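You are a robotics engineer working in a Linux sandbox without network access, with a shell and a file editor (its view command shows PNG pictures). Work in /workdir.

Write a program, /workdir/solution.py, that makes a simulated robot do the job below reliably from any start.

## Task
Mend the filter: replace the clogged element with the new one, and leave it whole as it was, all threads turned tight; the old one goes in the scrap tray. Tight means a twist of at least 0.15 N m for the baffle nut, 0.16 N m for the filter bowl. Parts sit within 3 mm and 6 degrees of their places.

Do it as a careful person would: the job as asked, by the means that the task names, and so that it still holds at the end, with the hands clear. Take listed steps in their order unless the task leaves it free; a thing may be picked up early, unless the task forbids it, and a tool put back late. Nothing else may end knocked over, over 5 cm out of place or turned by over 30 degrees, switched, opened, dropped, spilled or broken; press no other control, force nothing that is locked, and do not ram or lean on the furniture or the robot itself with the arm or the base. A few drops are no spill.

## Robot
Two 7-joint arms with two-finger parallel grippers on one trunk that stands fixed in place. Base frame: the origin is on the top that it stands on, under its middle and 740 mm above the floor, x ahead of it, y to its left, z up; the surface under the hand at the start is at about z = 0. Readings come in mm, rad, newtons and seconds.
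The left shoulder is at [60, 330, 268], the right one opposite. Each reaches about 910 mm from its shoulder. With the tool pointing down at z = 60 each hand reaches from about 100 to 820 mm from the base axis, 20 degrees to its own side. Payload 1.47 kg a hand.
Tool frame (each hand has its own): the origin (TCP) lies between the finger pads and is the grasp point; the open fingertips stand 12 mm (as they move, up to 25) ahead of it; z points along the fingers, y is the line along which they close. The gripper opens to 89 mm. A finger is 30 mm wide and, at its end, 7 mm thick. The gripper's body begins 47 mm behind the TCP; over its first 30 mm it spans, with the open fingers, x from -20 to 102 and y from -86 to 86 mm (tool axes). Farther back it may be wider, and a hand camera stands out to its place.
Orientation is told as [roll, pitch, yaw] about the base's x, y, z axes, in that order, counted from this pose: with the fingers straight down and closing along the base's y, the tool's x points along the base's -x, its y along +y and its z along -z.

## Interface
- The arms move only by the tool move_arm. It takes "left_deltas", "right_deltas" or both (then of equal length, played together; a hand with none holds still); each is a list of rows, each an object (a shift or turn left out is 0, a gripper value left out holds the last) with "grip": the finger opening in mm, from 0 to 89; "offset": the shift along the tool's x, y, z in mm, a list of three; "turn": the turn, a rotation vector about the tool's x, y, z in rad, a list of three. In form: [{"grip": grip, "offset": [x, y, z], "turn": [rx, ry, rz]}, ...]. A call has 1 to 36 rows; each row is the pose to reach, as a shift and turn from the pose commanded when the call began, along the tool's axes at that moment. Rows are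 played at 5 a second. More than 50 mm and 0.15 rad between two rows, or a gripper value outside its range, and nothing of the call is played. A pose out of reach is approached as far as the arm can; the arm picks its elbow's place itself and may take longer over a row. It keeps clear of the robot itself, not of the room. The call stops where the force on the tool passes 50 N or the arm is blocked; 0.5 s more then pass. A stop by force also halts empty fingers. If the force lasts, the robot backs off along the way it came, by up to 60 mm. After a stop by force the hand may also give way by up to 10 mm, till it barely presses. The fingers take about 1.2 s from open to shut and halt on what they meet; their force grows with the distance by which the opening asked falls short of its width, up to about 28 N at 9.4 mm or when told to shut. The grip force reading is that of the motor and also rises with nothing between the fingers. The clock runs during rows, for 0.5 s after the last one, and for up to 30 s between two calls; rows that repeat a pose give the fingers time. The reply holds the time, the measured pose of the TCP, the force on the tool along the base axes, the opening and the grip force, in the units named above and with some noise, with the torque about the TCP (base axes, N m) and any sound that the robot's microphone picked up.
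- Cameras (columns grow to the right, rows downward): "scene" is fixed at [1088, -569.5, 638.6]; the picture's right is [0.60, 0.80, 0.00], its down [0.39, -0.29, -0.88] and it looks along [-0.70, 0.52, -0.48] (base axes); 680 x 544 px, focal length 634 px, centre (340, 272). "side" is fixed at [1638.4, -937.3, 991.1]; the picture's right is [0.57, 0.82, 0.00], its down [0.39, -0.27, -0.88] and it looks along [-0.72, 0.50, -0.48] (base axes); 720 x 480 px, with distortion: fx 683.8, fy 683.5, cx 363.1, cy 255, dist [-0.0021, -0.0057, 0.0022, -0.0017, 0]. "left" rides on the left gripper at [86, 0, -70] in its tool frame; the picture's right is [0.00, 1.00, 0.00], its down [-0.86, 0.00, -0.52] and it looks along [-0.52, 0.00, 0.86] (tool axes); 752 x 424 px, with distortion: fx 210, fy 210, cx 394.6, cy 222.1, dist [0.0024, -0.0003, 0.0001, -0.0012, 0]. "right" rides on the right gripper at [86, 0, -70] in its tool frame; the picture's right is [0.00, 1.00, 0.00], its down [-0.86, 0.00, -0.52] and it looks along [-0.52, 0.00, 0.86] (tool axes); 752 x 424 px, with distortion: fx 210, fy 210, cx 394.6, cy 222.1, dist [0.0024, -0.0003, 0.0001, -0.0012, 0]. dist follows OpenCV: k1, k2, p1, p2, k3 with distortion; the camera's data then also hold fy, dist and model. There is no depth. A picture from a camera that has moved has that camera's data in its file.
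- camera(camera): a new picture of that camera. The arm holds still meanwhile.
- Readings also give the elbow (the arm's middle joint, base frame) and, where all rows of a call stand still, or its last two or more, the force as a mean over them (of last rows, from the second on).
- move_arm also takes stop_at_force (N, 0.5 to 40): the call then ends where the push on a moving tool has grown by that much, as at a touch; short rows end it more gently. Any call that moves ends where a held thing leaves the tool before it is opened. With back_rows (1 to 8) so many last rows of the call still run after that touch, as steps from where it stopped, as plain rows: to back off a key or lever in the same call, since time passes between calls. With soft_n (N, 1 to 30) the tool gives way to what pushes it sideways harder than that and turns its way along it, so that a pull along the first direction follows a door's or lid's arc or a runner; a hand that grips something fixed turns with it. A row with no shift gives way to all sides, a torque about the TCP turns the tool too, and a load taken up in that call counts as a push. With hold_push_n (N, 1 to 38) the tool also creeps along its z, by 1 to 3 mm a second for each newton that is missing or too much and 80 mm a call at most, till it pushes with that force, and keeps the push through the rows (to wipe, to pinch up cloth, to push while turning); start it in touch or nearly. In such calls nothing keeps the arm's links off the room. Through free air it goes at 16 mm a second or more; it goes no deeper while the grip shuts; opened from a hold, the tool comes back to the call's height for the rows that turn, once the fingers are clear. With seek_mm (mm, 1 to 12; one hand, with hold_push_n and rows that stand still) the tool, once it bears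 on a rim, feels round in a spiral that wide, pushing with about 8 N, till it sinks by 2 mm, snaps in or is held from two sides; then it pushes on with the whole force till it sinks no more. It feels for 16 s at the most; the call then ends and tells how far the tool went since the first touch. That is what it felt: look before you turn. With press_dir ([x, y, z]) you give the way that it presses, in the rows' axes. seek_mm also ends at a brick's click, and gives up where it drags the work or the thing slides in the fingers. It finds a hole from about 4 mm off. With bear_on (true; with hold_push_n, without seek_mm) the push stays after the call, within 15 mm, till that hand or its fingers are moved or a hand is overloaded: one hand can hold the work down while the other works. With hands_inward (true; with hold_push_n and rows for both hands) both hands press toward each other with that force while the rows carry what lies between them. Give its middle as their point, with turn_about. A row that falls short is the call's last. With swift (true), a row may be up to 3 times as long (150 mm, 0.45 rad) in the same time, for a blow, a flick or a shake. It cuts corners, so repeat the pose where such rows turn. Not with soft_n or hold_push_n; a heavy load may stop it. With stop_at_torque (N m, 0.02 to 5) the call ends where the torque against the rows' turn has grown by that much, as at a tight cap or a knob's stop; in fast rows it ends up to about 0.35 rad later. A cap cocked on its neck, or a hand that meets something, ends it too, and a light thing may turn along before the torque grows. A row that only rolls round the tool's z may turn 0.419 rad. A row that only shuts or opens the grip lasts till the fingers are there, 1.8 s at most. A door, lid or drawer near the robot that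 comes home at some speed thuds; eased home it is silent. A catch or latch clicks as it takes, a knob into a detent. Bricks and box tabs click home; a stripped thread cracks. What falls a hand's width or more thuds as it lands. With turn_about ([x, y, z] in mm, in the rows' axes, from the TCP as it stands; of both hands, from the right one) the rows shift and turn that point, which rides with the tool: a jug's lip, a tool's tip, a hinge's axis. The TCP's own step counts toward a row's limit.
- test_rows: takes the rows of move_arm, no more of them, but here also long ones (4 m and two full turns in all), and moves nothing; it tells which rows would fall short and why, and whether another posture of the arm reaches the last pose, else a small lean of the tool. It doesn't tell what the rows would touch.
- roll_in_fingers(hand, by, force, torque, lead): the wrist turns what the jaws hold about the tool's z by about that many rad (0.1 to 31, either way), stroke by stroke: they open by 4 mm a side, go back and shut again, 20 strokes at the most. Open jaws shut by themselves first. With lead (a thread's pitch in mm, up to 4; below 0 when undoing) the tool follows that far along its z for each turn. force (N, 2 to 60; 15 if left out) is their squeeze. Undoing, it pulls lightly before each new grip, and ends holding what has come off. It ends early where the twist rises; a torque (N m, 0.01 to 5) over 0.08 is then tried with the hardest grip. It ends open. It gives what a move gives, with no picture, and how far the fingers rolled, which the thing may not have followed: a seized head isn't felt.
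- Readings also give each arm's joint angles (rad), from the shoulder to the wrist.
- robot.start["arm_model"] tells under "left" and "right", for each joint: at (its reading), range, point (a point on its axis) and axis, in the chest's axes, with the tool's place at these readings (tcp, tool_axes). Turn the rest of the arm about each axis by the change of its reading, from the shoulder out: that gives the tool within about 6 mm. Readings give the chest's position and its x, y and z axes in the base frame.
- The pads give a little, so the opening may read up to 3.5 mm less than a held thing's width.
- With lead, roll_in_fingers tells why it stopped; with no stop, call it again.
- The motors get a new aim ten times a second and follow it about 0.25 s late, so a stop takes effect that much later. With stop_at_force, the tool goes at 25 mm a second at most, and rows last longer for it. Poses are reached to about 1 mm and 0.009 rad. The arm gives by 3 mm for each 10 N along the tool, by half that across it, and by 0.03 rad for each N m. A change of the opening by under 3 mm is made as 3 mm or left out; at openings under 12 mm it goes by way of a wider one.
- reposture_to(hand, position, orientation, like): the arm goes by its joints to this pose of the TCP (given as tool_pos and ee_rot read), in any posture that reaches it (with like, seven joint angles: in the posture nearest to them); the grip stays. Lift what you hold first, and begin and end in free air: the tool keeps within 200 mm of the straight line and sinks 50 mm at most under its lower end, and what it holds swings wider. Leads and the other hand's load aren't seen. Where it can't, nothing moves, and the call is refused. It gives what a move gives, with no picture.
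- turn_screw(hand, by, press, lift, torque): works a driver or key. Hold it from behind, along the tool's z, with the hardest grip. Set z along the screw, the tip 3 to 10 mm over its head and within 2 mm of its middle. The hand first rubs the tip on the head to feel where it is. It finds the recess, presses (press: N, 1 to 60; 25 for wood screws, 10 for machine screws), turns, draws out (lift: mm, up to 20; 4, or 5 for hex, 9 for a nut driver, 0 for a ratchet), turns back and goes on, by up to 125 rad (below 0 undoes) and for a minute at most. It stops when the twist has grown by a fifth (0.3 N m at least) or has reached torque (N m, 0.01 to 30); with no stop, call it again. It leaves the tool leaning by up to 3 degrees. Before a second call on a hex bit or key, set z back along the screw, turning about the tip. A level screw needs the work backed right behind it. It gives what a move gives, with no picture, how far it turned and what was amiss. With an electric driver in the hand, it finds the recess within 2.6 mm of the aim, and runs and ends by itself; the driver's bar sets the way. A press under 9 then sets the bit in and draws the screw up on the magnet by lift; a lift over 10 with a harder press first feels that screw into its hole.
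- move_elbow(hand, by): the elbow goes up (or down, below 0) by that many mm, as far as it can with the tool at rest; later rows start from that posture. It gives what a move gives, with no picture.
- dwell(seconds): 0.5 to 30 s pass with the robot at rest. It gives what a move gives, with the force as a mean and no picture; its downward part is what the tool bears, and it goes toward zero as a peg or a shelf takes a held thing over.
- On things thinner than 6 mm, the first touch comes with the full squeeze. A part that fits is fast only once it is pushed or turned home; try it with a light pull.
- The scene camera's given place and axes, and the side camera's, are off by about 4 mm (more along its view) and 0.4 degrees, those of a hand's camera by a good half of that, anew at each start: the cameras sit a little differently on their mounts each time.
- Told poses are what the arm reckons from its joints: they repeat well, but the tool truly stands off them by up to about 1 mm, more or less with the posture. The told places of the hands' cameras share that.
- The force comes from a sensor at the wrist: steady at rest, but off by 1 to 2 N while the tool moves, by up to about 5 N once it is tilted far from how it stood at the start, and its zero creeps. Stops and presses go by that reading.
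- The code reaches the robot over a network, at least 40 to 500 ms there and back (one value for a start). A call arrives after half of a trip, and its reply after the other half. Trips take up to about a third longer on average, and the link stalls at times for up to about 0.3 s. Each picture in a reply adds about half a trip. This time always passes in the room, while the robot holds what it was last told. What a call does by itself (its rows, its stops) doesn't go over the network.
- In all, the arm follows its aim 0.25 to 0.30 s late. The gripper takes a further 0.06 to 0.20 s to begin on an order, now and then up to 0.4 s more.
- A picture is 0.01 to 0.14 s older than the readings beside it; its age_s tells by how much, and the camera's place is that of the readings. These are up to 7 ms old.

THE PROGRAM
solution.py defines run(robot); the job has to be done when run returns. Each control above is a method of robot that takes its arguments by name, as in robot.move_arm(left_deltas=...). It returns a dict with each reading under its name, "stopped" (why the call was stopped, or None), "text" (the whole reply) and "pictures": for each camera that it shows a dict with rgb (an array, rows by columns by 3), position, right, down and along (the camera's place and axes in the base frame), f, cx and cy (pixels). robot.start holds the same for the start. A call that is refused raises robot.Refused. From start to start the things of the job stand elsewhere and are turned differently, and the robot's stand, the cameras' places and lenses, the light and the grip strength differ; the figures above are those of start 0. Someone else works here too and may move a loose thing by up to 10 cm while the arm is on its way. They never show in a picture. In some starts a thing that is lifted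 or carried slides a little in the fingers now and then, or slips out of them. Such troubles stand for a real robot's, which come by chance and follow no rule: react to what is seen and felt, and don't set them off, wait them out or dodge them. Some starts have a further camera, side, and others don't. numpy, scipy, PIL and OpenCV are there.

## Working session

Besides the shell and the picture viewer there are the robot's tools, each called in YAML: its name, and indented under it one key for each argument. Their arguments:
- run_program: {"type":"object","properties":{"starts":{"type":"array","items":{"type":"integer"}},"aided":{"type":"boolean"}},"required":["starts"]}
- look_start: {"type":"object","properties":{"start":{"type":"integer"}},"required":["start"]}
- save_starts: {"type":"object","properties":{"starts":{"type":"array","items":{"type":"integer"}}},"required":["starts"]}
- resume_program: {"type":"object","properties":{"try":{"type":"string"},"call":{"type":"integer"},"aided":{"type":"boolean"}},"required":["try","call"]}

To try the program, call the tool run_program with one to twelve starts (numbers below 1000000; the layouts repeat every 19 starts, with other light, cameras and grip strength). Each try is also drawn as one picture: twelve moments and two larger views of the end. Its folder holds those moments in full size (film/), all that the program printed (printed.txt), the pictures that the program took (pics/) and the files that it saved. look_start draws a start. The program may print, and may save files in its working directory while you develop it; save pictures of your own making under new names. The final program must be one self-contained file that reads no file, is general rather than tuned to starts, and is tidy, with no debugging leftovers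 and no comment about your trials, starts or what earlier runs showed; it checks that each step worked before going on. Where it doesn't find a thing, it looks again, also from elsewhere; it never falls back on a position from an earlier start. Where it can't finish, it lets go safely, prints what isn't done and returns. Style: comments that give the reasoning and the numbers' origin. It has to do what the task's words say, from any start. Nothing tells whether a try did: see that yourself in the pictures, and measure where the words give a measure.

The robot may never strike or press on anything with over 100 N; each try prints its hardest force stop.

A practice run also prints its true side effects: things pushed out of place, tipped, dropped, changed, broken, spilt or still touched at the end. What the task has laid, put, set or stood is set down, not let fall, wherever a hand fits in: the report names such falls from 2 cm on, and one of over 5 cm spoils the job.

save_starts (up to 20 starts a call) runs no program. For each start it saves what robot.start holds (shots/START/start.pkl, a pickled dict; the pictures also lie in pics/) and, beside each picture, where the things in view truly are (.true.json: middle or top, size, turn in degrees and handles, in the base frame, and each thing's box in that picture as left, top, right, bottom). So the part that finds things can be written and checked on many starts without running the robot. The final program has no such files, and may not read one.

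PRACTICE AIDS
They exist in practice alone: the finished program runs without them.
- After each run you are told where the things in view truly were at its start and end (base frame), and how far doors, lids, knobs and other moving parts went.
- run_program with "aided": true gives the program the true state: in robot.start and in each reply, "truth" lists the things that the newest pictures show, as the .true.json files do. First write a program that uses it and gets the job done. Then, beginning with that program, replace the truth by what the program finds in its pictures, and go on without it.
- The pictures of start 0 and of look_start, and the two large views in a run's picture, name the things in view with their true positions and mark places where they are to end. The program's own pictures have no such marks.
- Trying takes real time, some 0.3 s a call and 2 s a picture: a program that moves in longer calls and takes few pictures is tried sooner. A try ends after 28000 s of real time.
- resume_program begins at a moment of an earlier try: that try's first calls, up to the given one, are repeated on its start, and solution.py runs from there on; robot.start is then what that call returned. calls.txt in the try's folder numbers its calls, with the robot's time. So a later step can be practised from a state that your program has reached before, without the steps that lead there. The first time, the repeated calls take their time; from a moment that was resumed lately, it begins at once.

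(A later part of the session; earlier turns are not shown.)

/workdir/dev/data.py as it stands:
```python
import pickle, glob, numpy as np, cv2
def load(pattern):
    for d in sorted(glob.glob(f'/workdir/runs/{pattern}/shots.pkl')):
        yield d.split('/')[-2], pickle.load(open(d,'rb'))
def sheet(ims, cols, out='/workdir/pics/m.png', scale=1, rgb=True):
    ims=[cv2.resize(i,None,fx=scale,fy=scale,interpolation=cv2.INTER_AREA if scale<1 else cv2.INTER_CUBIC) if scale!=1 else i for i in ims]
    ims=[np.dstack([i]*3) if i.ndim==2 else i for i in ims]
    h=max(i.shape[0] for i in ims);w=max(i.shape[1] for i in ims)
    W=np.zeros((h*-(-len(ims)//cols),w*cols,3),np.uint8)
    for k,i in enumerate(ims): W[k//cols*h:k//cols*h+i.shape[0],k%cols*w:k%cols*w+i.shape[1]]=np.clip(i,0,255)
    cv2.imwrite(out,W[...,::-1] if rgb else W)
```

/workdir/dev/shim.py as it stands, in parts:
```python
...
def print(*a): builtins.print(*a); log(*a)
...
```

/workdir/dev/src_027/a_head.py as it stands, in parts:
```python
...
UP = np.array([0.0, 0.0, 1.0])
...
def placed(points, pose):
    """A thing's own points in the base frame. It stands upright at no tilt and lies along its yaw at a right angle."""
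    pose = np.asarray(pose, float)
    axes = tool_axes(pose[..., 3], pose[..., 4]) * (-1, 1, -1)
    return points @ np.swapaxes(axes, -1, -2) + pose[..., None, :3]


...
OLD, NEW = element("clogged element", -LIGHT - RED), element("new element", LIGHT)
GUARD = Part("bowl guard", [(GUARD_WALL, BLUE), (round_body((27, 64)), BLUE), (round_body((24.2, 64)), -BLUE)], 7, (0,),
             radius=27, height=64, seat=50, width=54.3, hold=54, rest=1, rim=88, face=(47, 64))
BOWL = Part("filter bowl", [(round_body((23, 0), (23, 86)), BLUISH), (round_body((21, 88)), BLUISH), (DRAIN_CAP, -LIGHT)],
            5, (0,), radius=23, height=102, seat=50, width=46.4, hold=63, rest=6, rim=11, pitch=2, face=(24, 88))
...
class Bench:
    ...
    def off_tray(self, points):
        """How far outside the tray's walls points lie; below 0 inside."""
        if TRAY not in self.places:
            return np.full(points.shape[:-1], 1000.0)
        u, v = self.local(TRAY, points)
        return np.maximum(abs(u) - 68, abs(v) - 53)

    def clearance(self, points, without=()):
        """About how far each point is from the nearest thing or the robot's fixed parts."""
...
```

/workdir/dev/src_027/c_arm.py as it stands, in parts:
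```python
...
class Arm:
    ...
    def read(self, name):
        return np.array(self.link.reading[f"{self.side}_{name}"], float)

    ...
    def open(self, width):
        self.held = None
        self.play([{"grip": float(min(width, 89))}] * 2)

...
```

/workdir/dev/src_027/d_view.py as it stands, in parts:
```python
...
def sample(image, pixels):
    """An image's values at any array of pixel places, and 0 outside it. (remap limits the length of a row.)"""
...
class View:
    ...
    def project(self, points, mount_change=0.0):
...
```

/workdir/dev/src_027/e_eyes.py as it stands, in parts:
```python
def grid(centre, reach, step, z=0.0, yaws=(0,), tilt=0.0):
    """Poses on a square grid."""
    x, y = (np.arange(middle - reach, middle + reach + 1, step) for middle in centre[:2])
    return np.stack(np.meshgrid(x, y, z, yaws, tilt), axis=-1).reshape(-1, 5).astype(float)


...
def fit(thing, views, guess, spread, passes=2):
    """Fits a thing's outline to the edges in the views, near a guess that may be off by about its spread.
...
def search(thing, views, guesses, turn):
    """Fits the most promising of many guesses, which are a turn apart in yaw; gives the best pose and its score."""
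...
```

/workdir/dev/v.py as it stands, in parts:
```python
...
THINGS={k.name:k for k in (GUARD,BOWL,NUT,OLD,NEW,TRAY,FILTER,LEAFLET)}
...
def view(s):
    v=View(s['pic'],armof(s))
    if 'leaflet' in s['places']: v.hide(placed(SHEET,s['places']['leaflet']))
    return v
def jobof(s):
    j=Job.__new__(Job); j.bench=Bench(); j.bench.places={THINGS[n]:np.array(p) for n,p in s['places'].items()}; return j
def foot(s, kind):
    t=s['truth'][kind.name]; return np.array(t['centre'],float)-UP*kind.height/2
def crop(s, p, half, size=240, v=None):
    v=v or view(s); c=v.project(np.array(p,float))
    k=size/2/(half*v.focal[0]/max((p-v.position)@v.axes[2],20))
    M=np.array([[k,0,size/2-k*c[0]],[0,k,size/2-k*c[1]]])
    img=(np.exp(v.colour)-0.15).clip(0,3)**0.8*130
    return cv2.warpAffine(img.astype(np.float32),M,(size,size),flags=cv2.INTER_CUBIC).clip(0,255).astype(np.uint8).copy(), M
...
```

```bash
cd /workdir && for s in 78 89; do echo "== $s"; head -c 0 /dev/null; grep -n -E "DROPPED|blocked|Setback|search|passed its|>> (pick|survey|put_down|mount|set_aside|scrap)" runs/027_start$s/log.txt | sed "s/'stops so far[^']*',\?//" | cut -c1-250 | awk '/DROPPED/{f=1} f' | head -44; done
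```

```text
== 78
217:DROPPED new element from [578.  83. 173.] to ([325.0, 117.0, 13.0], 90)
218:Setback: the new element slipped out of the fingers.
222:>> mount new element
224:>> set_aside new element
232:Setback: the new element isn't on the filter.
236:>> mount new element
241:   search new element 8640 [722.5, 2.77, 4.0, 0.0, 0.0] s=0.16
242:   search new element 39897 [728.35, 24.28, 17.0, 4.85, 1.57] s=0.38
243:>> pick left new element _
245:>> set_aside new element
247:>> pick left new element _
249:>> pick right new element _
253:Setback: the new element is out of reach.
255:>> mount new element
260:   search new element 9572 [327.29, 121.92, 0.0, 0.0, 0.0] s=0.29
261:   search new element 44165 [309.76, 127.34, 13.0, 5.67, 1.57] s=0.40
262:>> pick left new element _
264:>> set_aside new element
266:>> pick left new element _
268:>> pick right new element _
272:Setback: the new element is out of reach.
274:>> mount new element
279:   search new element 9573 [327.96, 122.07, 0.0, 0.0, 0.0] s=0.29
280:   search new element 44158 [310.3, 127.54, 13.0, 5.66, 1.57] s=0.40
281:>> pick left new element _
283:>> set_aside new element
285:>> pick left new element _
287:>> pick right new element _
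291:Setback: the new element is out of reach.
293:>> mount new element
298:   search new element 9323 [365.3, 74.39, 0.0, 0.0, 0.0] s=0.15
299:   search new element 43008 [377.93, 57.14, 13.0, 2.04, 1.57] s=0.26
303:   search new element 9323 [549.84, -5.71, 0.0, 0.0, 0.0] s=0.17
304:   search new element 43008 [541.6, -12.3, 13.0, 1.26, 1.57] s=0.30
305:  704.1 r move [347.4, -129.5, 259.5] roll=4.50 t=0.00 w=88.8 F=[-1.0, 0.4, -0.5] J=[0.6, -0.0, -0.0] ['the right forearm leant on something, up to 48 N', 'hardest press of base, trunk or arm so far: 46 N',  'stopped in row 33 (right hand): the a
306:Setback: the right arm was held up on its way: stopped in row 33 (right hand): the arm was blocked (forearm on something outside); the commanded pose is now the measured one.
308:>> mount new element
313:   search new element 9324 [371.75, 67.79, 0.0, 0.0, 0.0] s=0.18
314:   search new element 43006 [412.91, 76.89, 13.0, 3.19, 1.57] s=0.22
318:   search new element 9324 [551.21, -6.09, 0.0, 0.0, 0.0] s=0.18
319:   search new element 43006 [543.52, -12.21, 13.0, 1.3, 1.57] s=0.30
324:   search new element 9324 [532.89, 18.53, 0.0, 0.0, 0.0] s=0.25
325:   search new element 43006 [370.91, 52.59, 13.0, 0.49, 1.57] s=0.27
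326:>> survey _
== 89
118:DROPPED baffle nut from [ 214. -116.  151.] to ([227.0, -122.0, 7.0], 0)
119:Setback: the baffle nut slipped out of the fingers.
123:>> set_aside baffle nut
128:   search baffle nut 6900 [63.69, -248.91, 0.0, 0.0, 0.0] s=0.31
132:   search baffle nut 6900 [227.05, -121.37, 0.0, 0.0, 0.0] s=0.42
133:>> pick right baffle nut _
147:>> put_down right _
152:   search scrap tray 5292 [104.09, 103.33, 0.0, 1.95, 0.0] s=0.45
161:   search scrap tray 5292 [103.76, 102.77, 0.0, 1.95, 0.0] s=0.46
164:>> scrap clogged element
176:>> put_down right _ scrap tray
193:>> mount new element
195:>> pick right new element _
202:   search bowl guard 1216 [411.95, -352.11, 0.0, 0.0, 0.0] s=0.04
210:   search bowl guard 1216 [330.41, -475.8, 0.0, 0.0, 0.0] s=0.23
212:   search filter bowl 2072 [338.16, -292.29, 0.0, 0.0, 0.0] s=0.14
226:DROPPED new element from [ 417. -296.  167.] to ([403.0, -543.0, 13.0], 90)
227:Setback: the new element slipped out of the fingers.
231:>> mount new element
236:   search new element 7626 [227.58, -157.28, 0.0, 0.0, 0.0] s=0.13
237:   search new element 35143 [247.38, -160.89, 13.0, 3.41, 1.57] s=0.22
241:   search new element 7626 [251.18, -279.42, 0.0, 0.0, 0.0] s=0.12
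242:   search new element 35143 [283.51, -261.29, 13.0, 2.04, 1.57] s=0.17
247:   search new element 7626 [218.96, -154.3, 0.0, 0.0, 0.0] s=0.16
248:   search new element 35143 [244.92, -155.63, 13.0, 3.88, 1.57] s=0.28
249:>> survey _
256:   search new element 58352 [405.0, 157.95, 0.0, 0.0, 0.0] s=0.27
257:   search new element 265994 [77.62, 142.41, 17.0, 3.59, 1.57] s=0.27
264:   search new element 58352 [466.34, 156.35, 0.0, 0.0, 0.0] s=0.21
265:   search new element 265994 [486.87, 143.24, 13.0, 2.42, 1.57] s=0.29
272:   search new element 58352 [72.32, 111.83, 4.0, 0.0, 0.0] s=0.19
273:   search new element 265994 [66.27, 132.3, 17.0, 5.75, 1.57] s=0.17
276:   search new element 58352 [72.17, 111.54, 4.0, 0.0, 0.0] s=0.18
277:   search new element 265994 [66.29, 132.01, 17.0, 5.75, 1.57] s=0.17
284:   search new element 58352 [404.82, 157.65, 0.0, 0.0, 0.0] s=0.29
285:   search new element 265994 [399.64, 136.95, 13.0, 1.14, 1.57] s=0.31
286:>> pick right new element _
288:>> set_aside new element
290:>> pick right new element _
292:>> pick left new element _
294:  669.4 l move [404.6, 149.1, 306.5] roll=4.66 t=-0.50 w=50.0 F=[0.4, -0.2, 1.1] J=[0.1, 0.1, 0.5] ['the left wrist leant on something, up to 18 N',  'stopped in row 25 (left hand): the arm was blocked; the commanded pose is now the measured one'
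295:Setback: the left arm was held up on its way: stopped in row 25 (left hand): the arm was blocked; the commanded pose is now the measured one.
297:>> mount new element
299:>> pick right new element _
```

```bash
cd /workdir && python3 - <<'E'
import glob,re
out=[]
for f in sorted(glob.glob('runs/02[4-7]_*/log.txt')):
    L=open(f).read().split('\n')
    for i,l in enumerate(L):
        if 'heard: snap' in l:
            F=lambda s:eval(re.search(r'F=(\[.*?\])',s).group(1))
            w=lambda s:re.search(r'w=(\S+)',s).group(1)
            try: out.append((round(F(L[i-1])[2]),round(F(l)[2]),w(L[i-1])))
            except Exception as e: pass
print(sorted(out))
E
```

```text
[(14, 17, '47.1'), (16, 18, '48.3'), (16, 18, '48.5'), (16, 19, '48.5'), (17, 18, '48.9'), (17, 19, '47.2'), (17, 19, '48.4'), (17, 19, '48.8'), (17, 20, '48.7'), (17, 20, '48.9'), (18, 19, '48.4'), (18, 19, '48.8'), (18, 20, '48.8'), (18, 21, '48.3'), (19, 19, '49.0'), (19, 20, '48.8'), (19, 20, '48.9'), (19, 21, '48.8'), (20, 20, '48.6'), (20, 21, '48.6'), (20, 21, '48.8'), (20, 21, '48.8'), (20, 22, '49.3'), (20, 23, '48.8'), (20, 24, '48.9'), (21, 23, '48.1'), (21, 24, '49.2')]
```

```bash
cd /workdir && sed -n '295,306p' runs/027_start78/log.txt | sed "s/'stops so far[^']*',\?//" | cut -c1-330; python3 - <<'E'
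import sys; sys.path.insert(0,'dev')
from data import *
name, shots = next(load('027_start78'))
print({k:np.round(v,2).tolist() for k,v in shots[-1]['places'].items()})
print({k:(v['centre'],v.get('size')) for k,v in shots[0]['truth'].items()})
name, shots = next(load('027_start89'))
print({k:np.round(v,2).tolist() for k,v in shots[-1]['places'].items()})
E
grep -n -E "leant|blocked" runs/02[0-7]_*/log.txt | sed "s/'stops so far[^']*',\?//" | grep -E "blocked|leant" | cut -c1-220 | awk -F: '{k=$1} c[k]++<2'
```

```text
  688.6 r move [347.4, -129.6, 259.6] roll=3.14 t=-0.01 w=88.8 F=[-1.0, 0.6, -0.4] J=[0.5, 0.1, 0.0] 
-- go_to [347.1, -129.6, 528.1] 260 3.14 -> True cpu 0.0
   shot 20
   search new element 9323 [365.3, 74.39, 0.0, 0.0, 0.0] s=0.15
   search new element 43008 [377.93, 57.14, 13.0, 2.04, 1.57] s=0.26
  694.7 r move [346.7, -130.2, 260.1] roll=1.60 t=0.00 w=88.8 F=[-0.7, 0.5, -0.6] J=[0.2, 0.3, 0.2] 
-- go_to [347.1, -129.6, 528.1] 260 1.6 -> True cpu 0.0
   shot 21
   search new element 9323 [549.84, -5.71, 0.0, 0.0, 0.0] s=0.17
   search new element 43008 [541.6, -12.3, 13.0, 1.26, 1.57] s=0.30
  704.1 r move [347.4, -129.5, 259.5] roll=4.50 t=0.00 w=88.8 F=[-1.0, 0.4, -0.5] J=[0.6, -0.0, -0.0] ['the right forearm leant on something, up to 48 N', 'hardest press of base, trunk or arm so far: 46 N',  'stopped in row 33 (right hand): the arm was blocked (forearm on something outside); the commanded pose is now the measure
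Setback: the right arm was held up on its way: stopped in row 33 (right hand): the arm was blocked (forearm on something outside); the commanded pose is now the measured one.
{'leaflet': [703.03, -210.08, 0.0, 3.06, 0.0], 'filter': [600.47, 57.5, 0.0, 0.01, 0.0], 'scrap tray': [767.9, 48.45, 0.0, 0.1, 0.0], 'bowl guard': [640.53, 256.8, 0.0, 0.0, 0.0], 'filter bowl': [382.45, 38.21, 0.0, 0.0, 0.0], 'baffle nut': [480.69, 316.8, 0.0, 0.0, 0.0], 'clogged element': [751.03, 47.39, 4.0, 0.0, 0.0]}
runs/027_start78/log.txt:305:  704.1 r move [347.4, -129.5, 259.5] roll=4.50 t=0.00 w=88.8 F=[-1.0, 0.4, -0.5] J=[0.6, -0.0, -0.0] ['the right forearm leant on something, up to 48 N', 'hardest press of base, trunk or arm
runs/027_start78/log.txt:306:Setback: the right arm was held up on its way: stopped in row 33 (right hand): the arm was blocked (forearm on something outside); the commanded pose is now the measured one.
runs/027_start89/log.txt:294:  669.4 l move [404.6, 149.1, 306.5] roll=4.66 t=-0.50 w=50.0 F=[0.4, -0.2, 1.1] J=[0.1, 0.1, 0.5] ['the left wrist leant on something, up to 18 N',  'stopped in row 25 (left hand): the arm w
runs/027_start89/log.txt:295:Setback: the left arm was held up on its way: stopped in row 25 (left hand): the arm was blocked; the commanded pose is now the measured one.Traceback (most recent call last):
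  File "<stdin>", line 5, in <module>
KeyError: 'centre'
```

View /workdir/runs/027_start78/film.png

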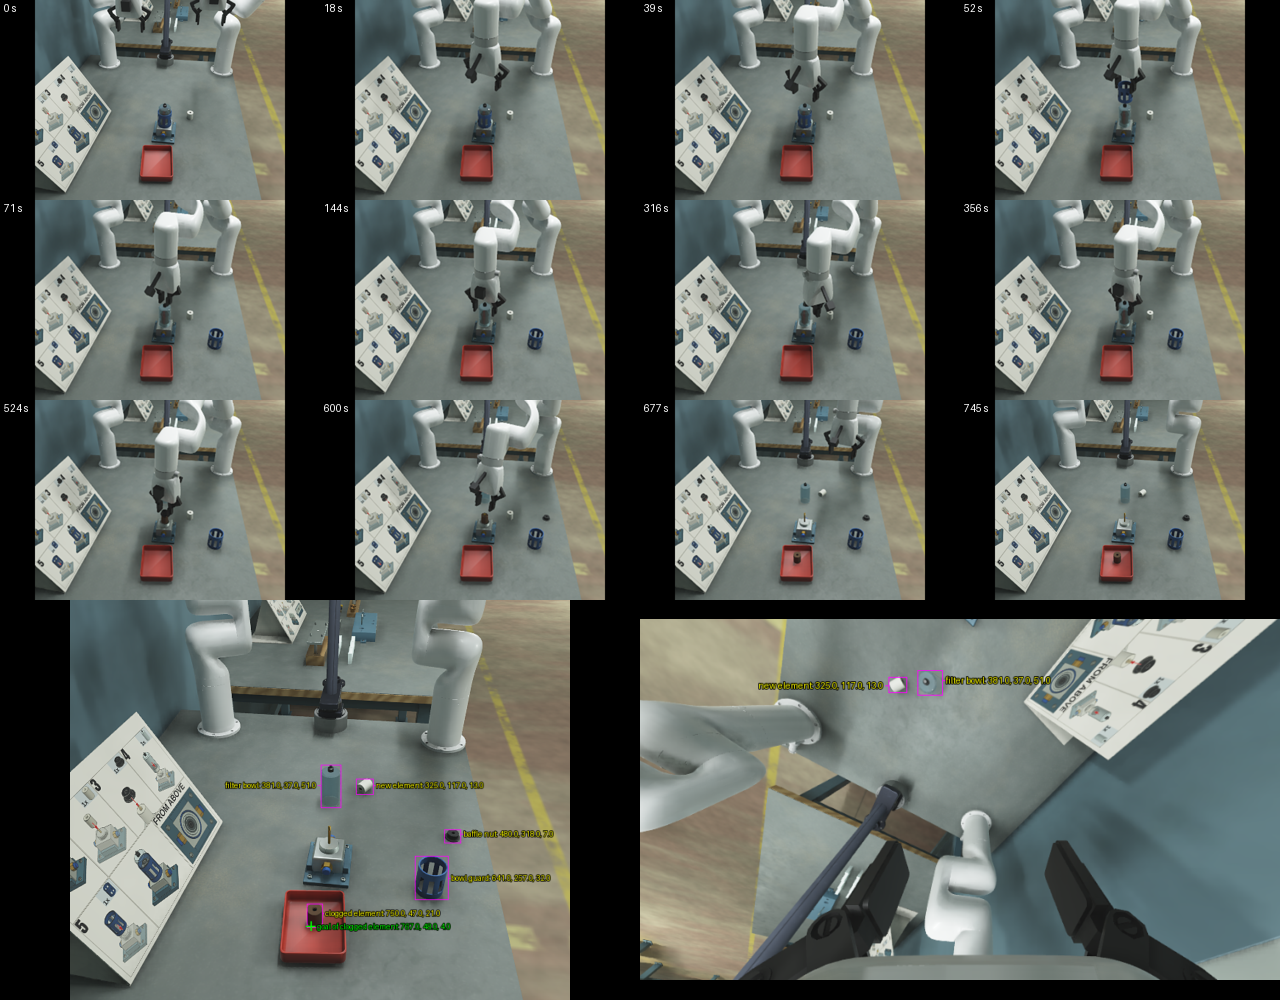

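```bash
cd /workdir && python3 - <<'E'
import glob,re,pickle,numpy as np
rows={}
for f in sorted(glob.glob('runs/02[46]_*/log.txt')):
    s=int(f.split('start')[1].split('/')[0]); L=open(f).read()
    arms=re.findall(r'>> (?:pick|put_down|take_off) (left|right)',L)
    m=re.search(r'>> put_down (\w+) _ scrap tray.*?-- plan [^\n]*-> (\[.*?\])',L,re.S)
    sh=pickle.load(open(f.replace('log.txt','shots.pkl'),'rb'))
    P=sh[8]['places']; S=np.array([60,330 if arms[0]=='left' else -330])
    S2=S*(1,-1)
    F=P['filter']; n=np.array([-np.sin(F[3]),np.cos(F[3])]); n*=np.sign(n@(P['leaflet'][:2]-F[:2]))
    t0=[v for k,v in sh[0]['truth'].items() if 'tray' in k or 'scrap' in k]
    print(s%19,s,arms[0],'other used' if len(set(arms))>1 else '', 'F',F[:2].round(),'tray r',np.hypot(*(P['scrap tray'][:2]-S)).round(),'r2',np.hypot(*(P['scrap tray'][:2]-S2)).round(),'tilt',eval(m.group(2))[4],'new r',np.hypot(*(P['new element'][:2]-S)).round(),'leaf v',(n@(P['leaflet'][:2]-F[:2])).round(),'sh v',(n@(S-F[:2])).round(),(n@(S2-F[:2])).round(), 'traymoved', (sh[-1]['places']['scrap tray'][:2]-P['scrap tray'][:2]).round())
E
```

```text
0 76 right  F [500. -57.] tray r 238.0 r2 488.0 tilt -0.26 new r 649.0 leaf v 148.0 sh v -275.0 385.0 traymoved [3. 3.]
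1 77 right  F [206. -76.] tray r 480.0 r2 183.0 tilt 0.0 new r 412.0 leaf v 208.0 sh v -284.0 187.0 traymoved [-2. -1.]
2 78 left  F [600.  57.] tray r 764.0 r2 804.0 tilt 0.26 new r 468.0 leaf v 269.0 sh v -277.0 383.0 traymoved [-2. -0.]
3 79 right  F [ 173. -184.] tray r 438.0 r2 229.0 tilt 0.0 new r 318.0 leaf v 273.0 sh v -184.0 286.0 traymoved [1. 0.]
4 80 right  F [ 313. -182.] tray r 438.0 r2 250.0 tilt 0.0 new r 402.0 leaf v 268.0 sh v -283.0 185.0 traymoved [ 1. -3.]
5 81 left  F [600.  57.] tray r 797.0 r2 914.0 tilt 0.49 new r 578.0 leaf v 205.0 sh v -272.0 388.0 traymoved [-3.  3.]
6 82 right  F [ 195. -150.] tray r 491.0 r2 226.0 tilt 0.0 new r 247.0 leaf v 298.0 sh v -134.0 -137.0 traymoved [ 2. -2.]
7 83 right  F [ 276. -146.] tray r 432.0 r2 272.0 tilt 0.0 new r 455.0 leaf v 234.0 sh v -283.0 181.0 traymoved [ 0. -0.]
8 84 left  F [599.  57.] tray r 880.0 r2 877.0 tilt 0.75 new r 500.0 leaf v 180.0 sh v -274.0 386.0 traymoved [-4. -0.]
9 85 left  F [600.  57.] tray r 759.0 r2 854.0 tilt 0.26 new r 679.0 leaf v 287.0 sh v -275.0 385.0 traymoved [-4.  5.]
10 86 right  F [ 242. -112.] tray r 423.0 r2 255.0 tilt 0.0 new r 402.0 leaf v 270.0 sh v -283.0 184.0 traymoved [-1. -1.]
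11 87 right  F [ 313. -183.] tray r 305.0 r2 397.0 tilt 0.0 new r 350.0 leaf v 188.0 sh v -289.0 123.0 traymoved [0. 0.]
12 107 right  F [497. -57.] tray r 339.0 r2 381.0 tilt 0.0 new r 611.0 leaf v 176.0 sh v -282.0 378.0 traymoved [2. 0.]
13 108 right  F [ 208. -217.] tray r 433.0 r2 235.0 tilt 0.0 new r 398.0 leaf v 225.0 sh v -184.0 285.0 traymoved [-2.  2.]
14 109 right  F [ 313. -182.] tray r 330.0 r2 389.0 tilt 0.0 new r 429.0 leaf v 224.0 sh v -283.0 189.0 traymoved [-1.  1.]
15 110 left  F [600.  56.] tray r 829.0 r2 935.0 tilt 0.63 new r 412.0 leaf v 179.0 sh v -281.0 379.0 traymoved [-1.  3.]
16 111 left  F [602.  56.] tray r 863.0 r2 955.0 tilt 0.63 new r 631.0 leaf v 237.0 sh v -278.0 382.0 traymoved [-8.  1.]
12 88 right  F [500. -58.] tray r 342.0 r2 381.0 tilt 0.0 new r 610.0 leaf v 181.0 sh v -273.0 387.0 traymoved [-2. -4.]
13 89 right  F [ 208. -217.] tray r 432.0 r2 236.0 tilt 0.0 new r 397.0 leaf v 223.0 sh v -184.0 288.0 traymoved [-3.  2.]
14 90 right  F [ 314. -182.] tray r 328.0 r2 389.0 tilt 0.0 new r 427.0 leaf v 220.0 sh v -284.0 188.0 traymoved [3. 2.]
15 91 left  F [600.  57.] tray r 834.0 r2 944.0 tilt 0.63 new r 416.0 leaf v 185.0 sh v -273.0 387.0 traymoved [-7.  0.]
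16 92 left  F [600.  56.] tray r 851.0 r2 945.0 tilt 0.63 new r 628.0 leaf v 227.0 sh v -276.0 384.0 traymoved [ 2. -3.]
17 93 left  F [192.  50.] tray r 190.0 r2 572.0 tilt -0.44 new r 574.0 leaf v 216.0 sh v -131.0 -134.0 traymoved [1. 2.]
18 94 right  F [193. -50.] tray r 601.0 r2 247.0 tilt 0.0 new r 141.0 leaf v 212.0 sh v -134.0 -131.0 traymoved [ 0. -0.]
```

```bash
cd /workdir && python3 - <<'E'
import sys; sys.path.insert(0,'dev')
from v import *
ims=[]
for name,shots in load('027_*'):
    for i,s in enumerate(shots):
        t=s['truth'].get('bowl guard')
        if t and s['held'] is None and t.get('tilt',0)>60 and len(ims)<24:
            c=np.array(t['centre'],float); v=view(s)
            d=np.linalg.norm(c-v.position); px=v.project(c)
            if d<300 and 30<px[0]<720 and 30<px[1]<390:
                im,_=crop(s,c,55,200,v); cv2.putText(im,f"{name[-2:]} {i} t{t['tilt']}",(2,12),0,0.45,(255,255,0),1); ims.append(im)
print(len(ims)); sheet(ims,6)
for name,shots in load('027_start76'):
    print(shots[-1]['truth'].get('bowl guard'))
E
```

```text
24
{'name': 'bowl guard', 'centre': [500.0, -57.0, 82.0], 'size': [54.0, 54.0, 64.0], 'yaw': 76.0, 'tilt': 180, 'foot_top_z': [50.0, 114.0]}
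```

View /workdir/pics/m.png

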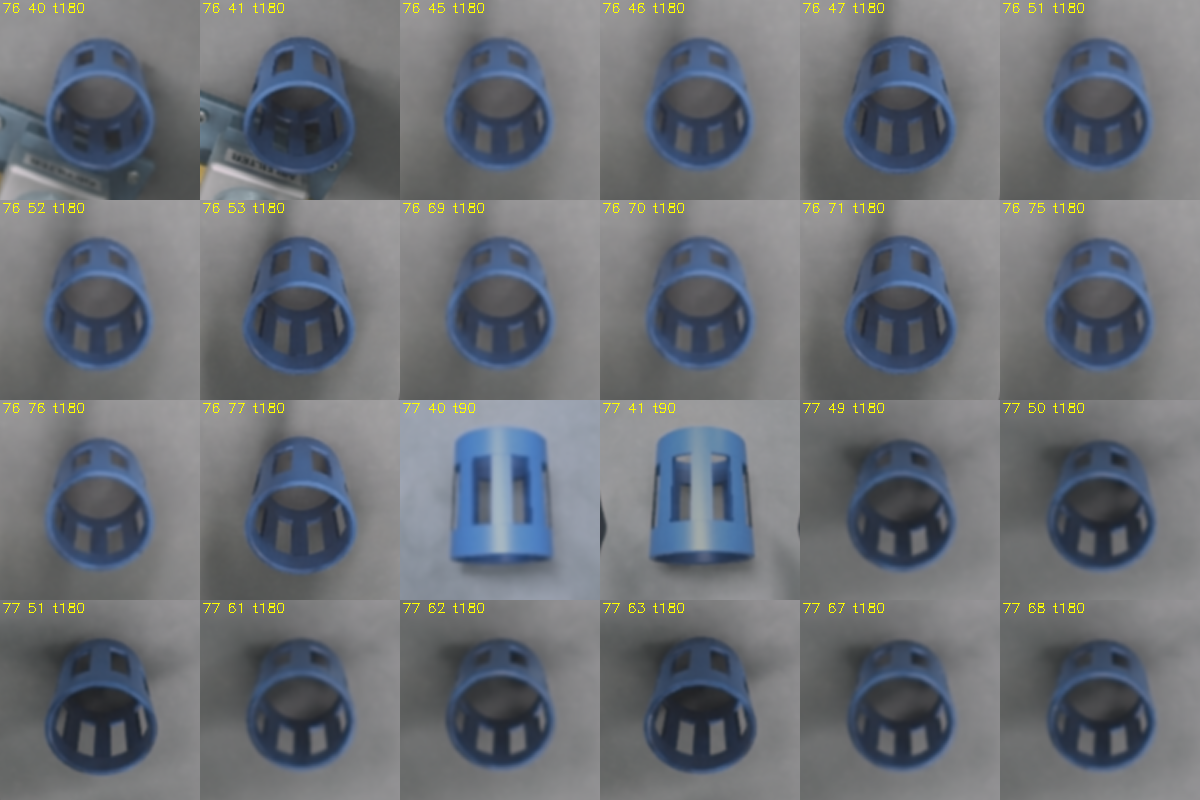

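```bash
cd /workdir && python3 - <<'E'
import sys; sys.path.insert(0,'dev')
from v import *
ims=[];n={}
for name,shots in load('027_*'):
    for i,s in enumerate(shots):
        t=s['truth'].get('bowl guard')
        if t and s['held'] is None and s['tag'] in('review','pick') and t['centre'][2]<40:
            c=np.array(t['centre'],float); v=view(s); tilt=t.get('tilt',0)
            d=np.linalg.norm(c-v.position); px=v.project(c)
            key=(name,round(tilt/90))
            if d<230 and 100<px[0]<650 and 60<px[1]<330 and n.get(key,0)<1 and round(tilt/90)!=1:
                n[key]=1
                val,sc=fit(GUARD,[v],(c[0],c[1],0,0,0),(3,3),3)
                a0=np.arctan2(*(v.position-c)[1::-1])
                A,Z=np.meshgrid(a0+np.linspace(-np.pi/2,1.5*np.pi,240),np.linspace(70,-6,152))
                R=np.where(np.cos(A-a0)>0,27,24.5)
                P=np.stack([val[0]+R*np.cos(A),val[1]+R*np.sin(A),Z],-1)
                img=((np.exp(v.colour)-0.15).clip(0,3)**0.8*150).astype(np.float32)
                im=sample(img,v.project(P)).clip(0,255).astype(np.uint8).copy()
                for z in (0,10,20,44,54,64): cv2.line(im,(0,int((70-z)*2)),(6,int((70-z)*2)),(255,255,0),1)
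                cv2.putText(im,f"{name[-2:]} {i} t{tilt}",(12,12),0,0.45,(255,255,0),1); ims.append(im)
print(len(ims)); sheet(ims,4,scale=1.3)
E
```

```text
12
```

View /workdir/pics/m.png

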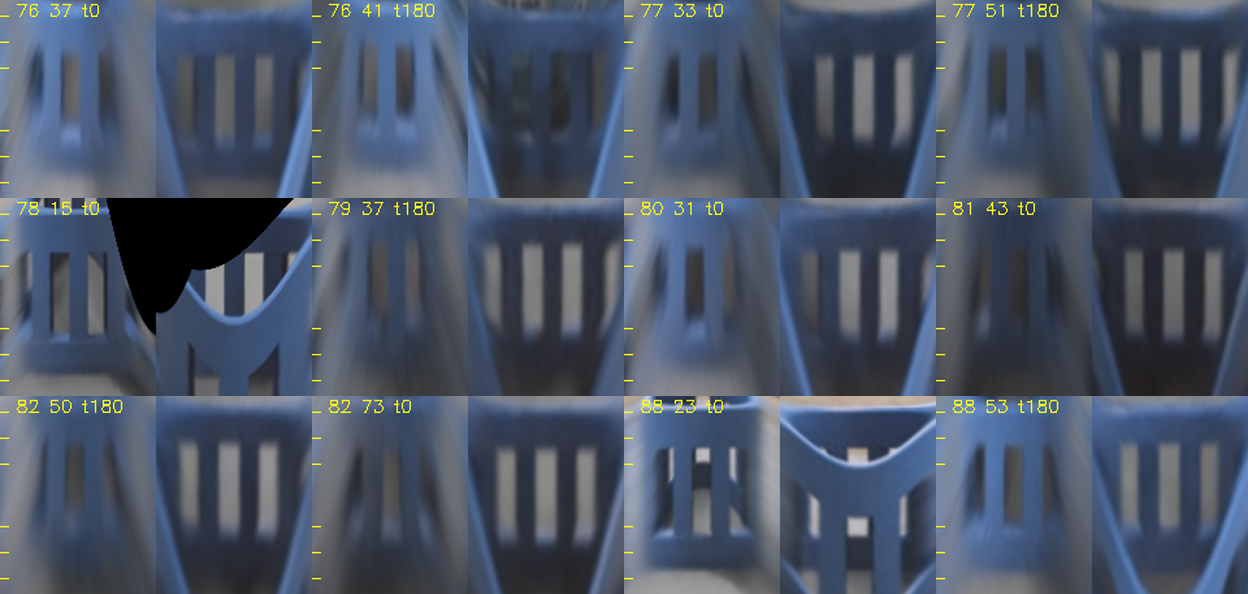

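```bash
cd /workdir
nproc; cat > dev/t_lie.py <<'E'
import sys; sys.path.insert(0,'dev')
from v import *
from dataclasses import replace
from multiprocessing import Pool
def work(d):
    out=[]
    for name,shots in load(d):
        seen={}
        for i,s in enumerate(shots):
            if s['tag'] not in ('review','pick','locate') or 'filter' not in s['places']: continue
            for part in (NEW,OLD,GUARD,BOWL):
                t=s['truth'].get(part.name)
                if not t or s['held']==part.name or t['foot_top_z'][0]>10: continue
                c=np.array(t['centre'],float)
                if np.hypot(*(c[:2]-s['pos'][:2]))>(200 if s['tag']=='locate' else 110): continue
                lying=abs(t.get('tilt',0)-90)<20
                k=(part.name,lying); seen[k]=seen.get(k,0)+1
                if seen[k]>(6 if lying else 2): continue
                v=view(s); j=jobof(s); b=j.bench
                solid=replace(part,patches=[p for p in part.patches if np.ptp(p[0][:,2])>0])
                res=[]
                for th,g,turn in ((part,grid(c,70,part.step),0),(part,grid(c,70,7,part.radius,np.arange(14)*np.pi/7,np.pi/2),.45),(solid,grid(c,70,7,part.radius,np.arange(14)*np.pi/7,np.pi/2),.45)):
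                    g[b.off_tray(g)<0,2]+=4
                    m=placed(UP[None]*part.height/2,g)[:,0]*(1,1,0); g=g[b.clearance(m,(part,))>part.radius-5]
                    p,sc=search(th,[v],g,turn)
                    e=np.hypot(*(placed(UP[None]*part.height/2,p)[0]-c)[:2]) if p is not None else 99
                    res.append(f'{sc:.2f}/{e:3.0f}')
                out.append((part.name,lying,name[-2:],i,s['tag'],*res))
    return out
if __name__=='__main__':
    ds=[d.split('/')[-1] for d in sorted(glob.glob('runs/027_*'))]
    with Pool(4) as p: R=sum(p.map(work,ds),[])
    for r in sorted(R):
        if r[1]: print(*r)
    for n in THINGS:
        A=np.array([[float(x.split('/')[0]) for x in r[5:]] for r in R if r[0]==n and not r[1]])
        if len(A): print(n,len(A),'upright',np.percentile(A[:,0]*100,[0,10,50]),'lying-up',np.percentile((A[:,1]-A[:,0])*100,[50,90,100]),'solid-up',np.percentile((A[:,2]-A[:,0])*100,[50,90,100]))
E
time OMP_NUM_THREADS=1 python3 dev/t_lie.py
```

```text
2
bowl guard True 77 40 review 0.14/  5 0.44/  2 0.74/  2
bowl guard True 77 41 pick 0.15/  2 0.39/  1 0.76/  2
bowl guard True 79 6 locate 0.29/  4 0.44/  1 0.74/  1
bowl guard True 79 7 review 0.18/  9 0.47/  1 0.75/  2
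bowl guard True 79 8 pick 0.16/100 0.56/  1 0.75/  1
bowl guard True 80 33 locate 0.19/  3 0.44/  1 0.79/  1
bowl guard True 80 34 review 0.16/  9 0.52/  1 0.77/  0
bowl guard True 80 35 pick 0.11/ 28 0.54/  0 0.71/  1
bowl guard True 80 37 locate 0.16/ 10 0.48/  1 0.77/  0
bowl guard True 80 38 review 0.16/  4 0.48/  0 0.81/  1
bowl guard True 80 39 pick 0.15/  2 0.45/  0 0.81/  0
bowl guard True 82 16 review 0.18/  3 0.44/  0 0.78/  1
bowl guard True 82 17 pick 0.14/  1 0.45/  1 0.80/  1
bowl guard True 88 44 locate 0.13/ 10 0.38/  1 0.78/  1
bowl guard True 88 50 review 0.15/  3 0.49/  1 0.82/  1
bowl guard True 88 51 pick 0.12/  2 0.51/  1 0.82/  1
bowl guard True 93 6 locate 0.24/  2 0.44/  1 0.68/  1
bowl guard True 94 17 review 0.15/  3 0.45/  5 0.73/  4
bowl guard True 94 18 pick 0.13/ 33 0.42/  6 0.64/  6
clogged element True 83 12 locate 0.25/ 18 0.42/  1 0.61/  0
clogged element True 83 20 review 0.17/ 22 0.35/  1 0.28/  8
clogged element True 83 21 locate 0.24/ 71 0.41/  2 0.56/  1
clogged element True 83 22 locate 0.34/ 80 0.50/  1 0.69/  1
clogged element True 83 23 locate 0.22/ 17 0.37/  5 0.58/  2
clogged element True 83 24 locate 0.20/ 16 0.35/  3 0.56/  2
filter bowl True 81 33 locate 0.19/ 34 0.39/  1 0.52/  1
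filter bowl True 81 34 review 0.20/ 48 0.51/  1 0.64/  1
filter bowl True 81 35 pick 0.18/ 93 0.51/  1 0.63/  1
new element True 78 18 locate 0.29/  5 0.40/  2 0.72/  1
new element True 78 19 locate 0.29/  6 0.40/  1 0.71/  1
new element True 78 27 locate 0.29/  6 0.41/  1 0.72/  1
bowl guard 18 upright [51.  52.7 58. ] lying-up [-33.5 -27.5 -12. ] solid-up [-27.5 -12.7  12. ]
filter bowl 18 upright [19.  54.7 56. ] lying-up [-33.5 -19.9  14. ] solid-up [-25.  -10.8  15. ]
clogged element 10 upright [52.  60.1 66.5] lying-up [-30.  -24.8 -23. ] solid-up [-13.5  -5.5  -1. ]
new element 21 upright [ 4. 61. 77.] lying-up [-48. -10.   2.] solid-up [-35. -21.   4.]
real	1m35.300s
user	3m6.135s
sys	0m0.948s
```

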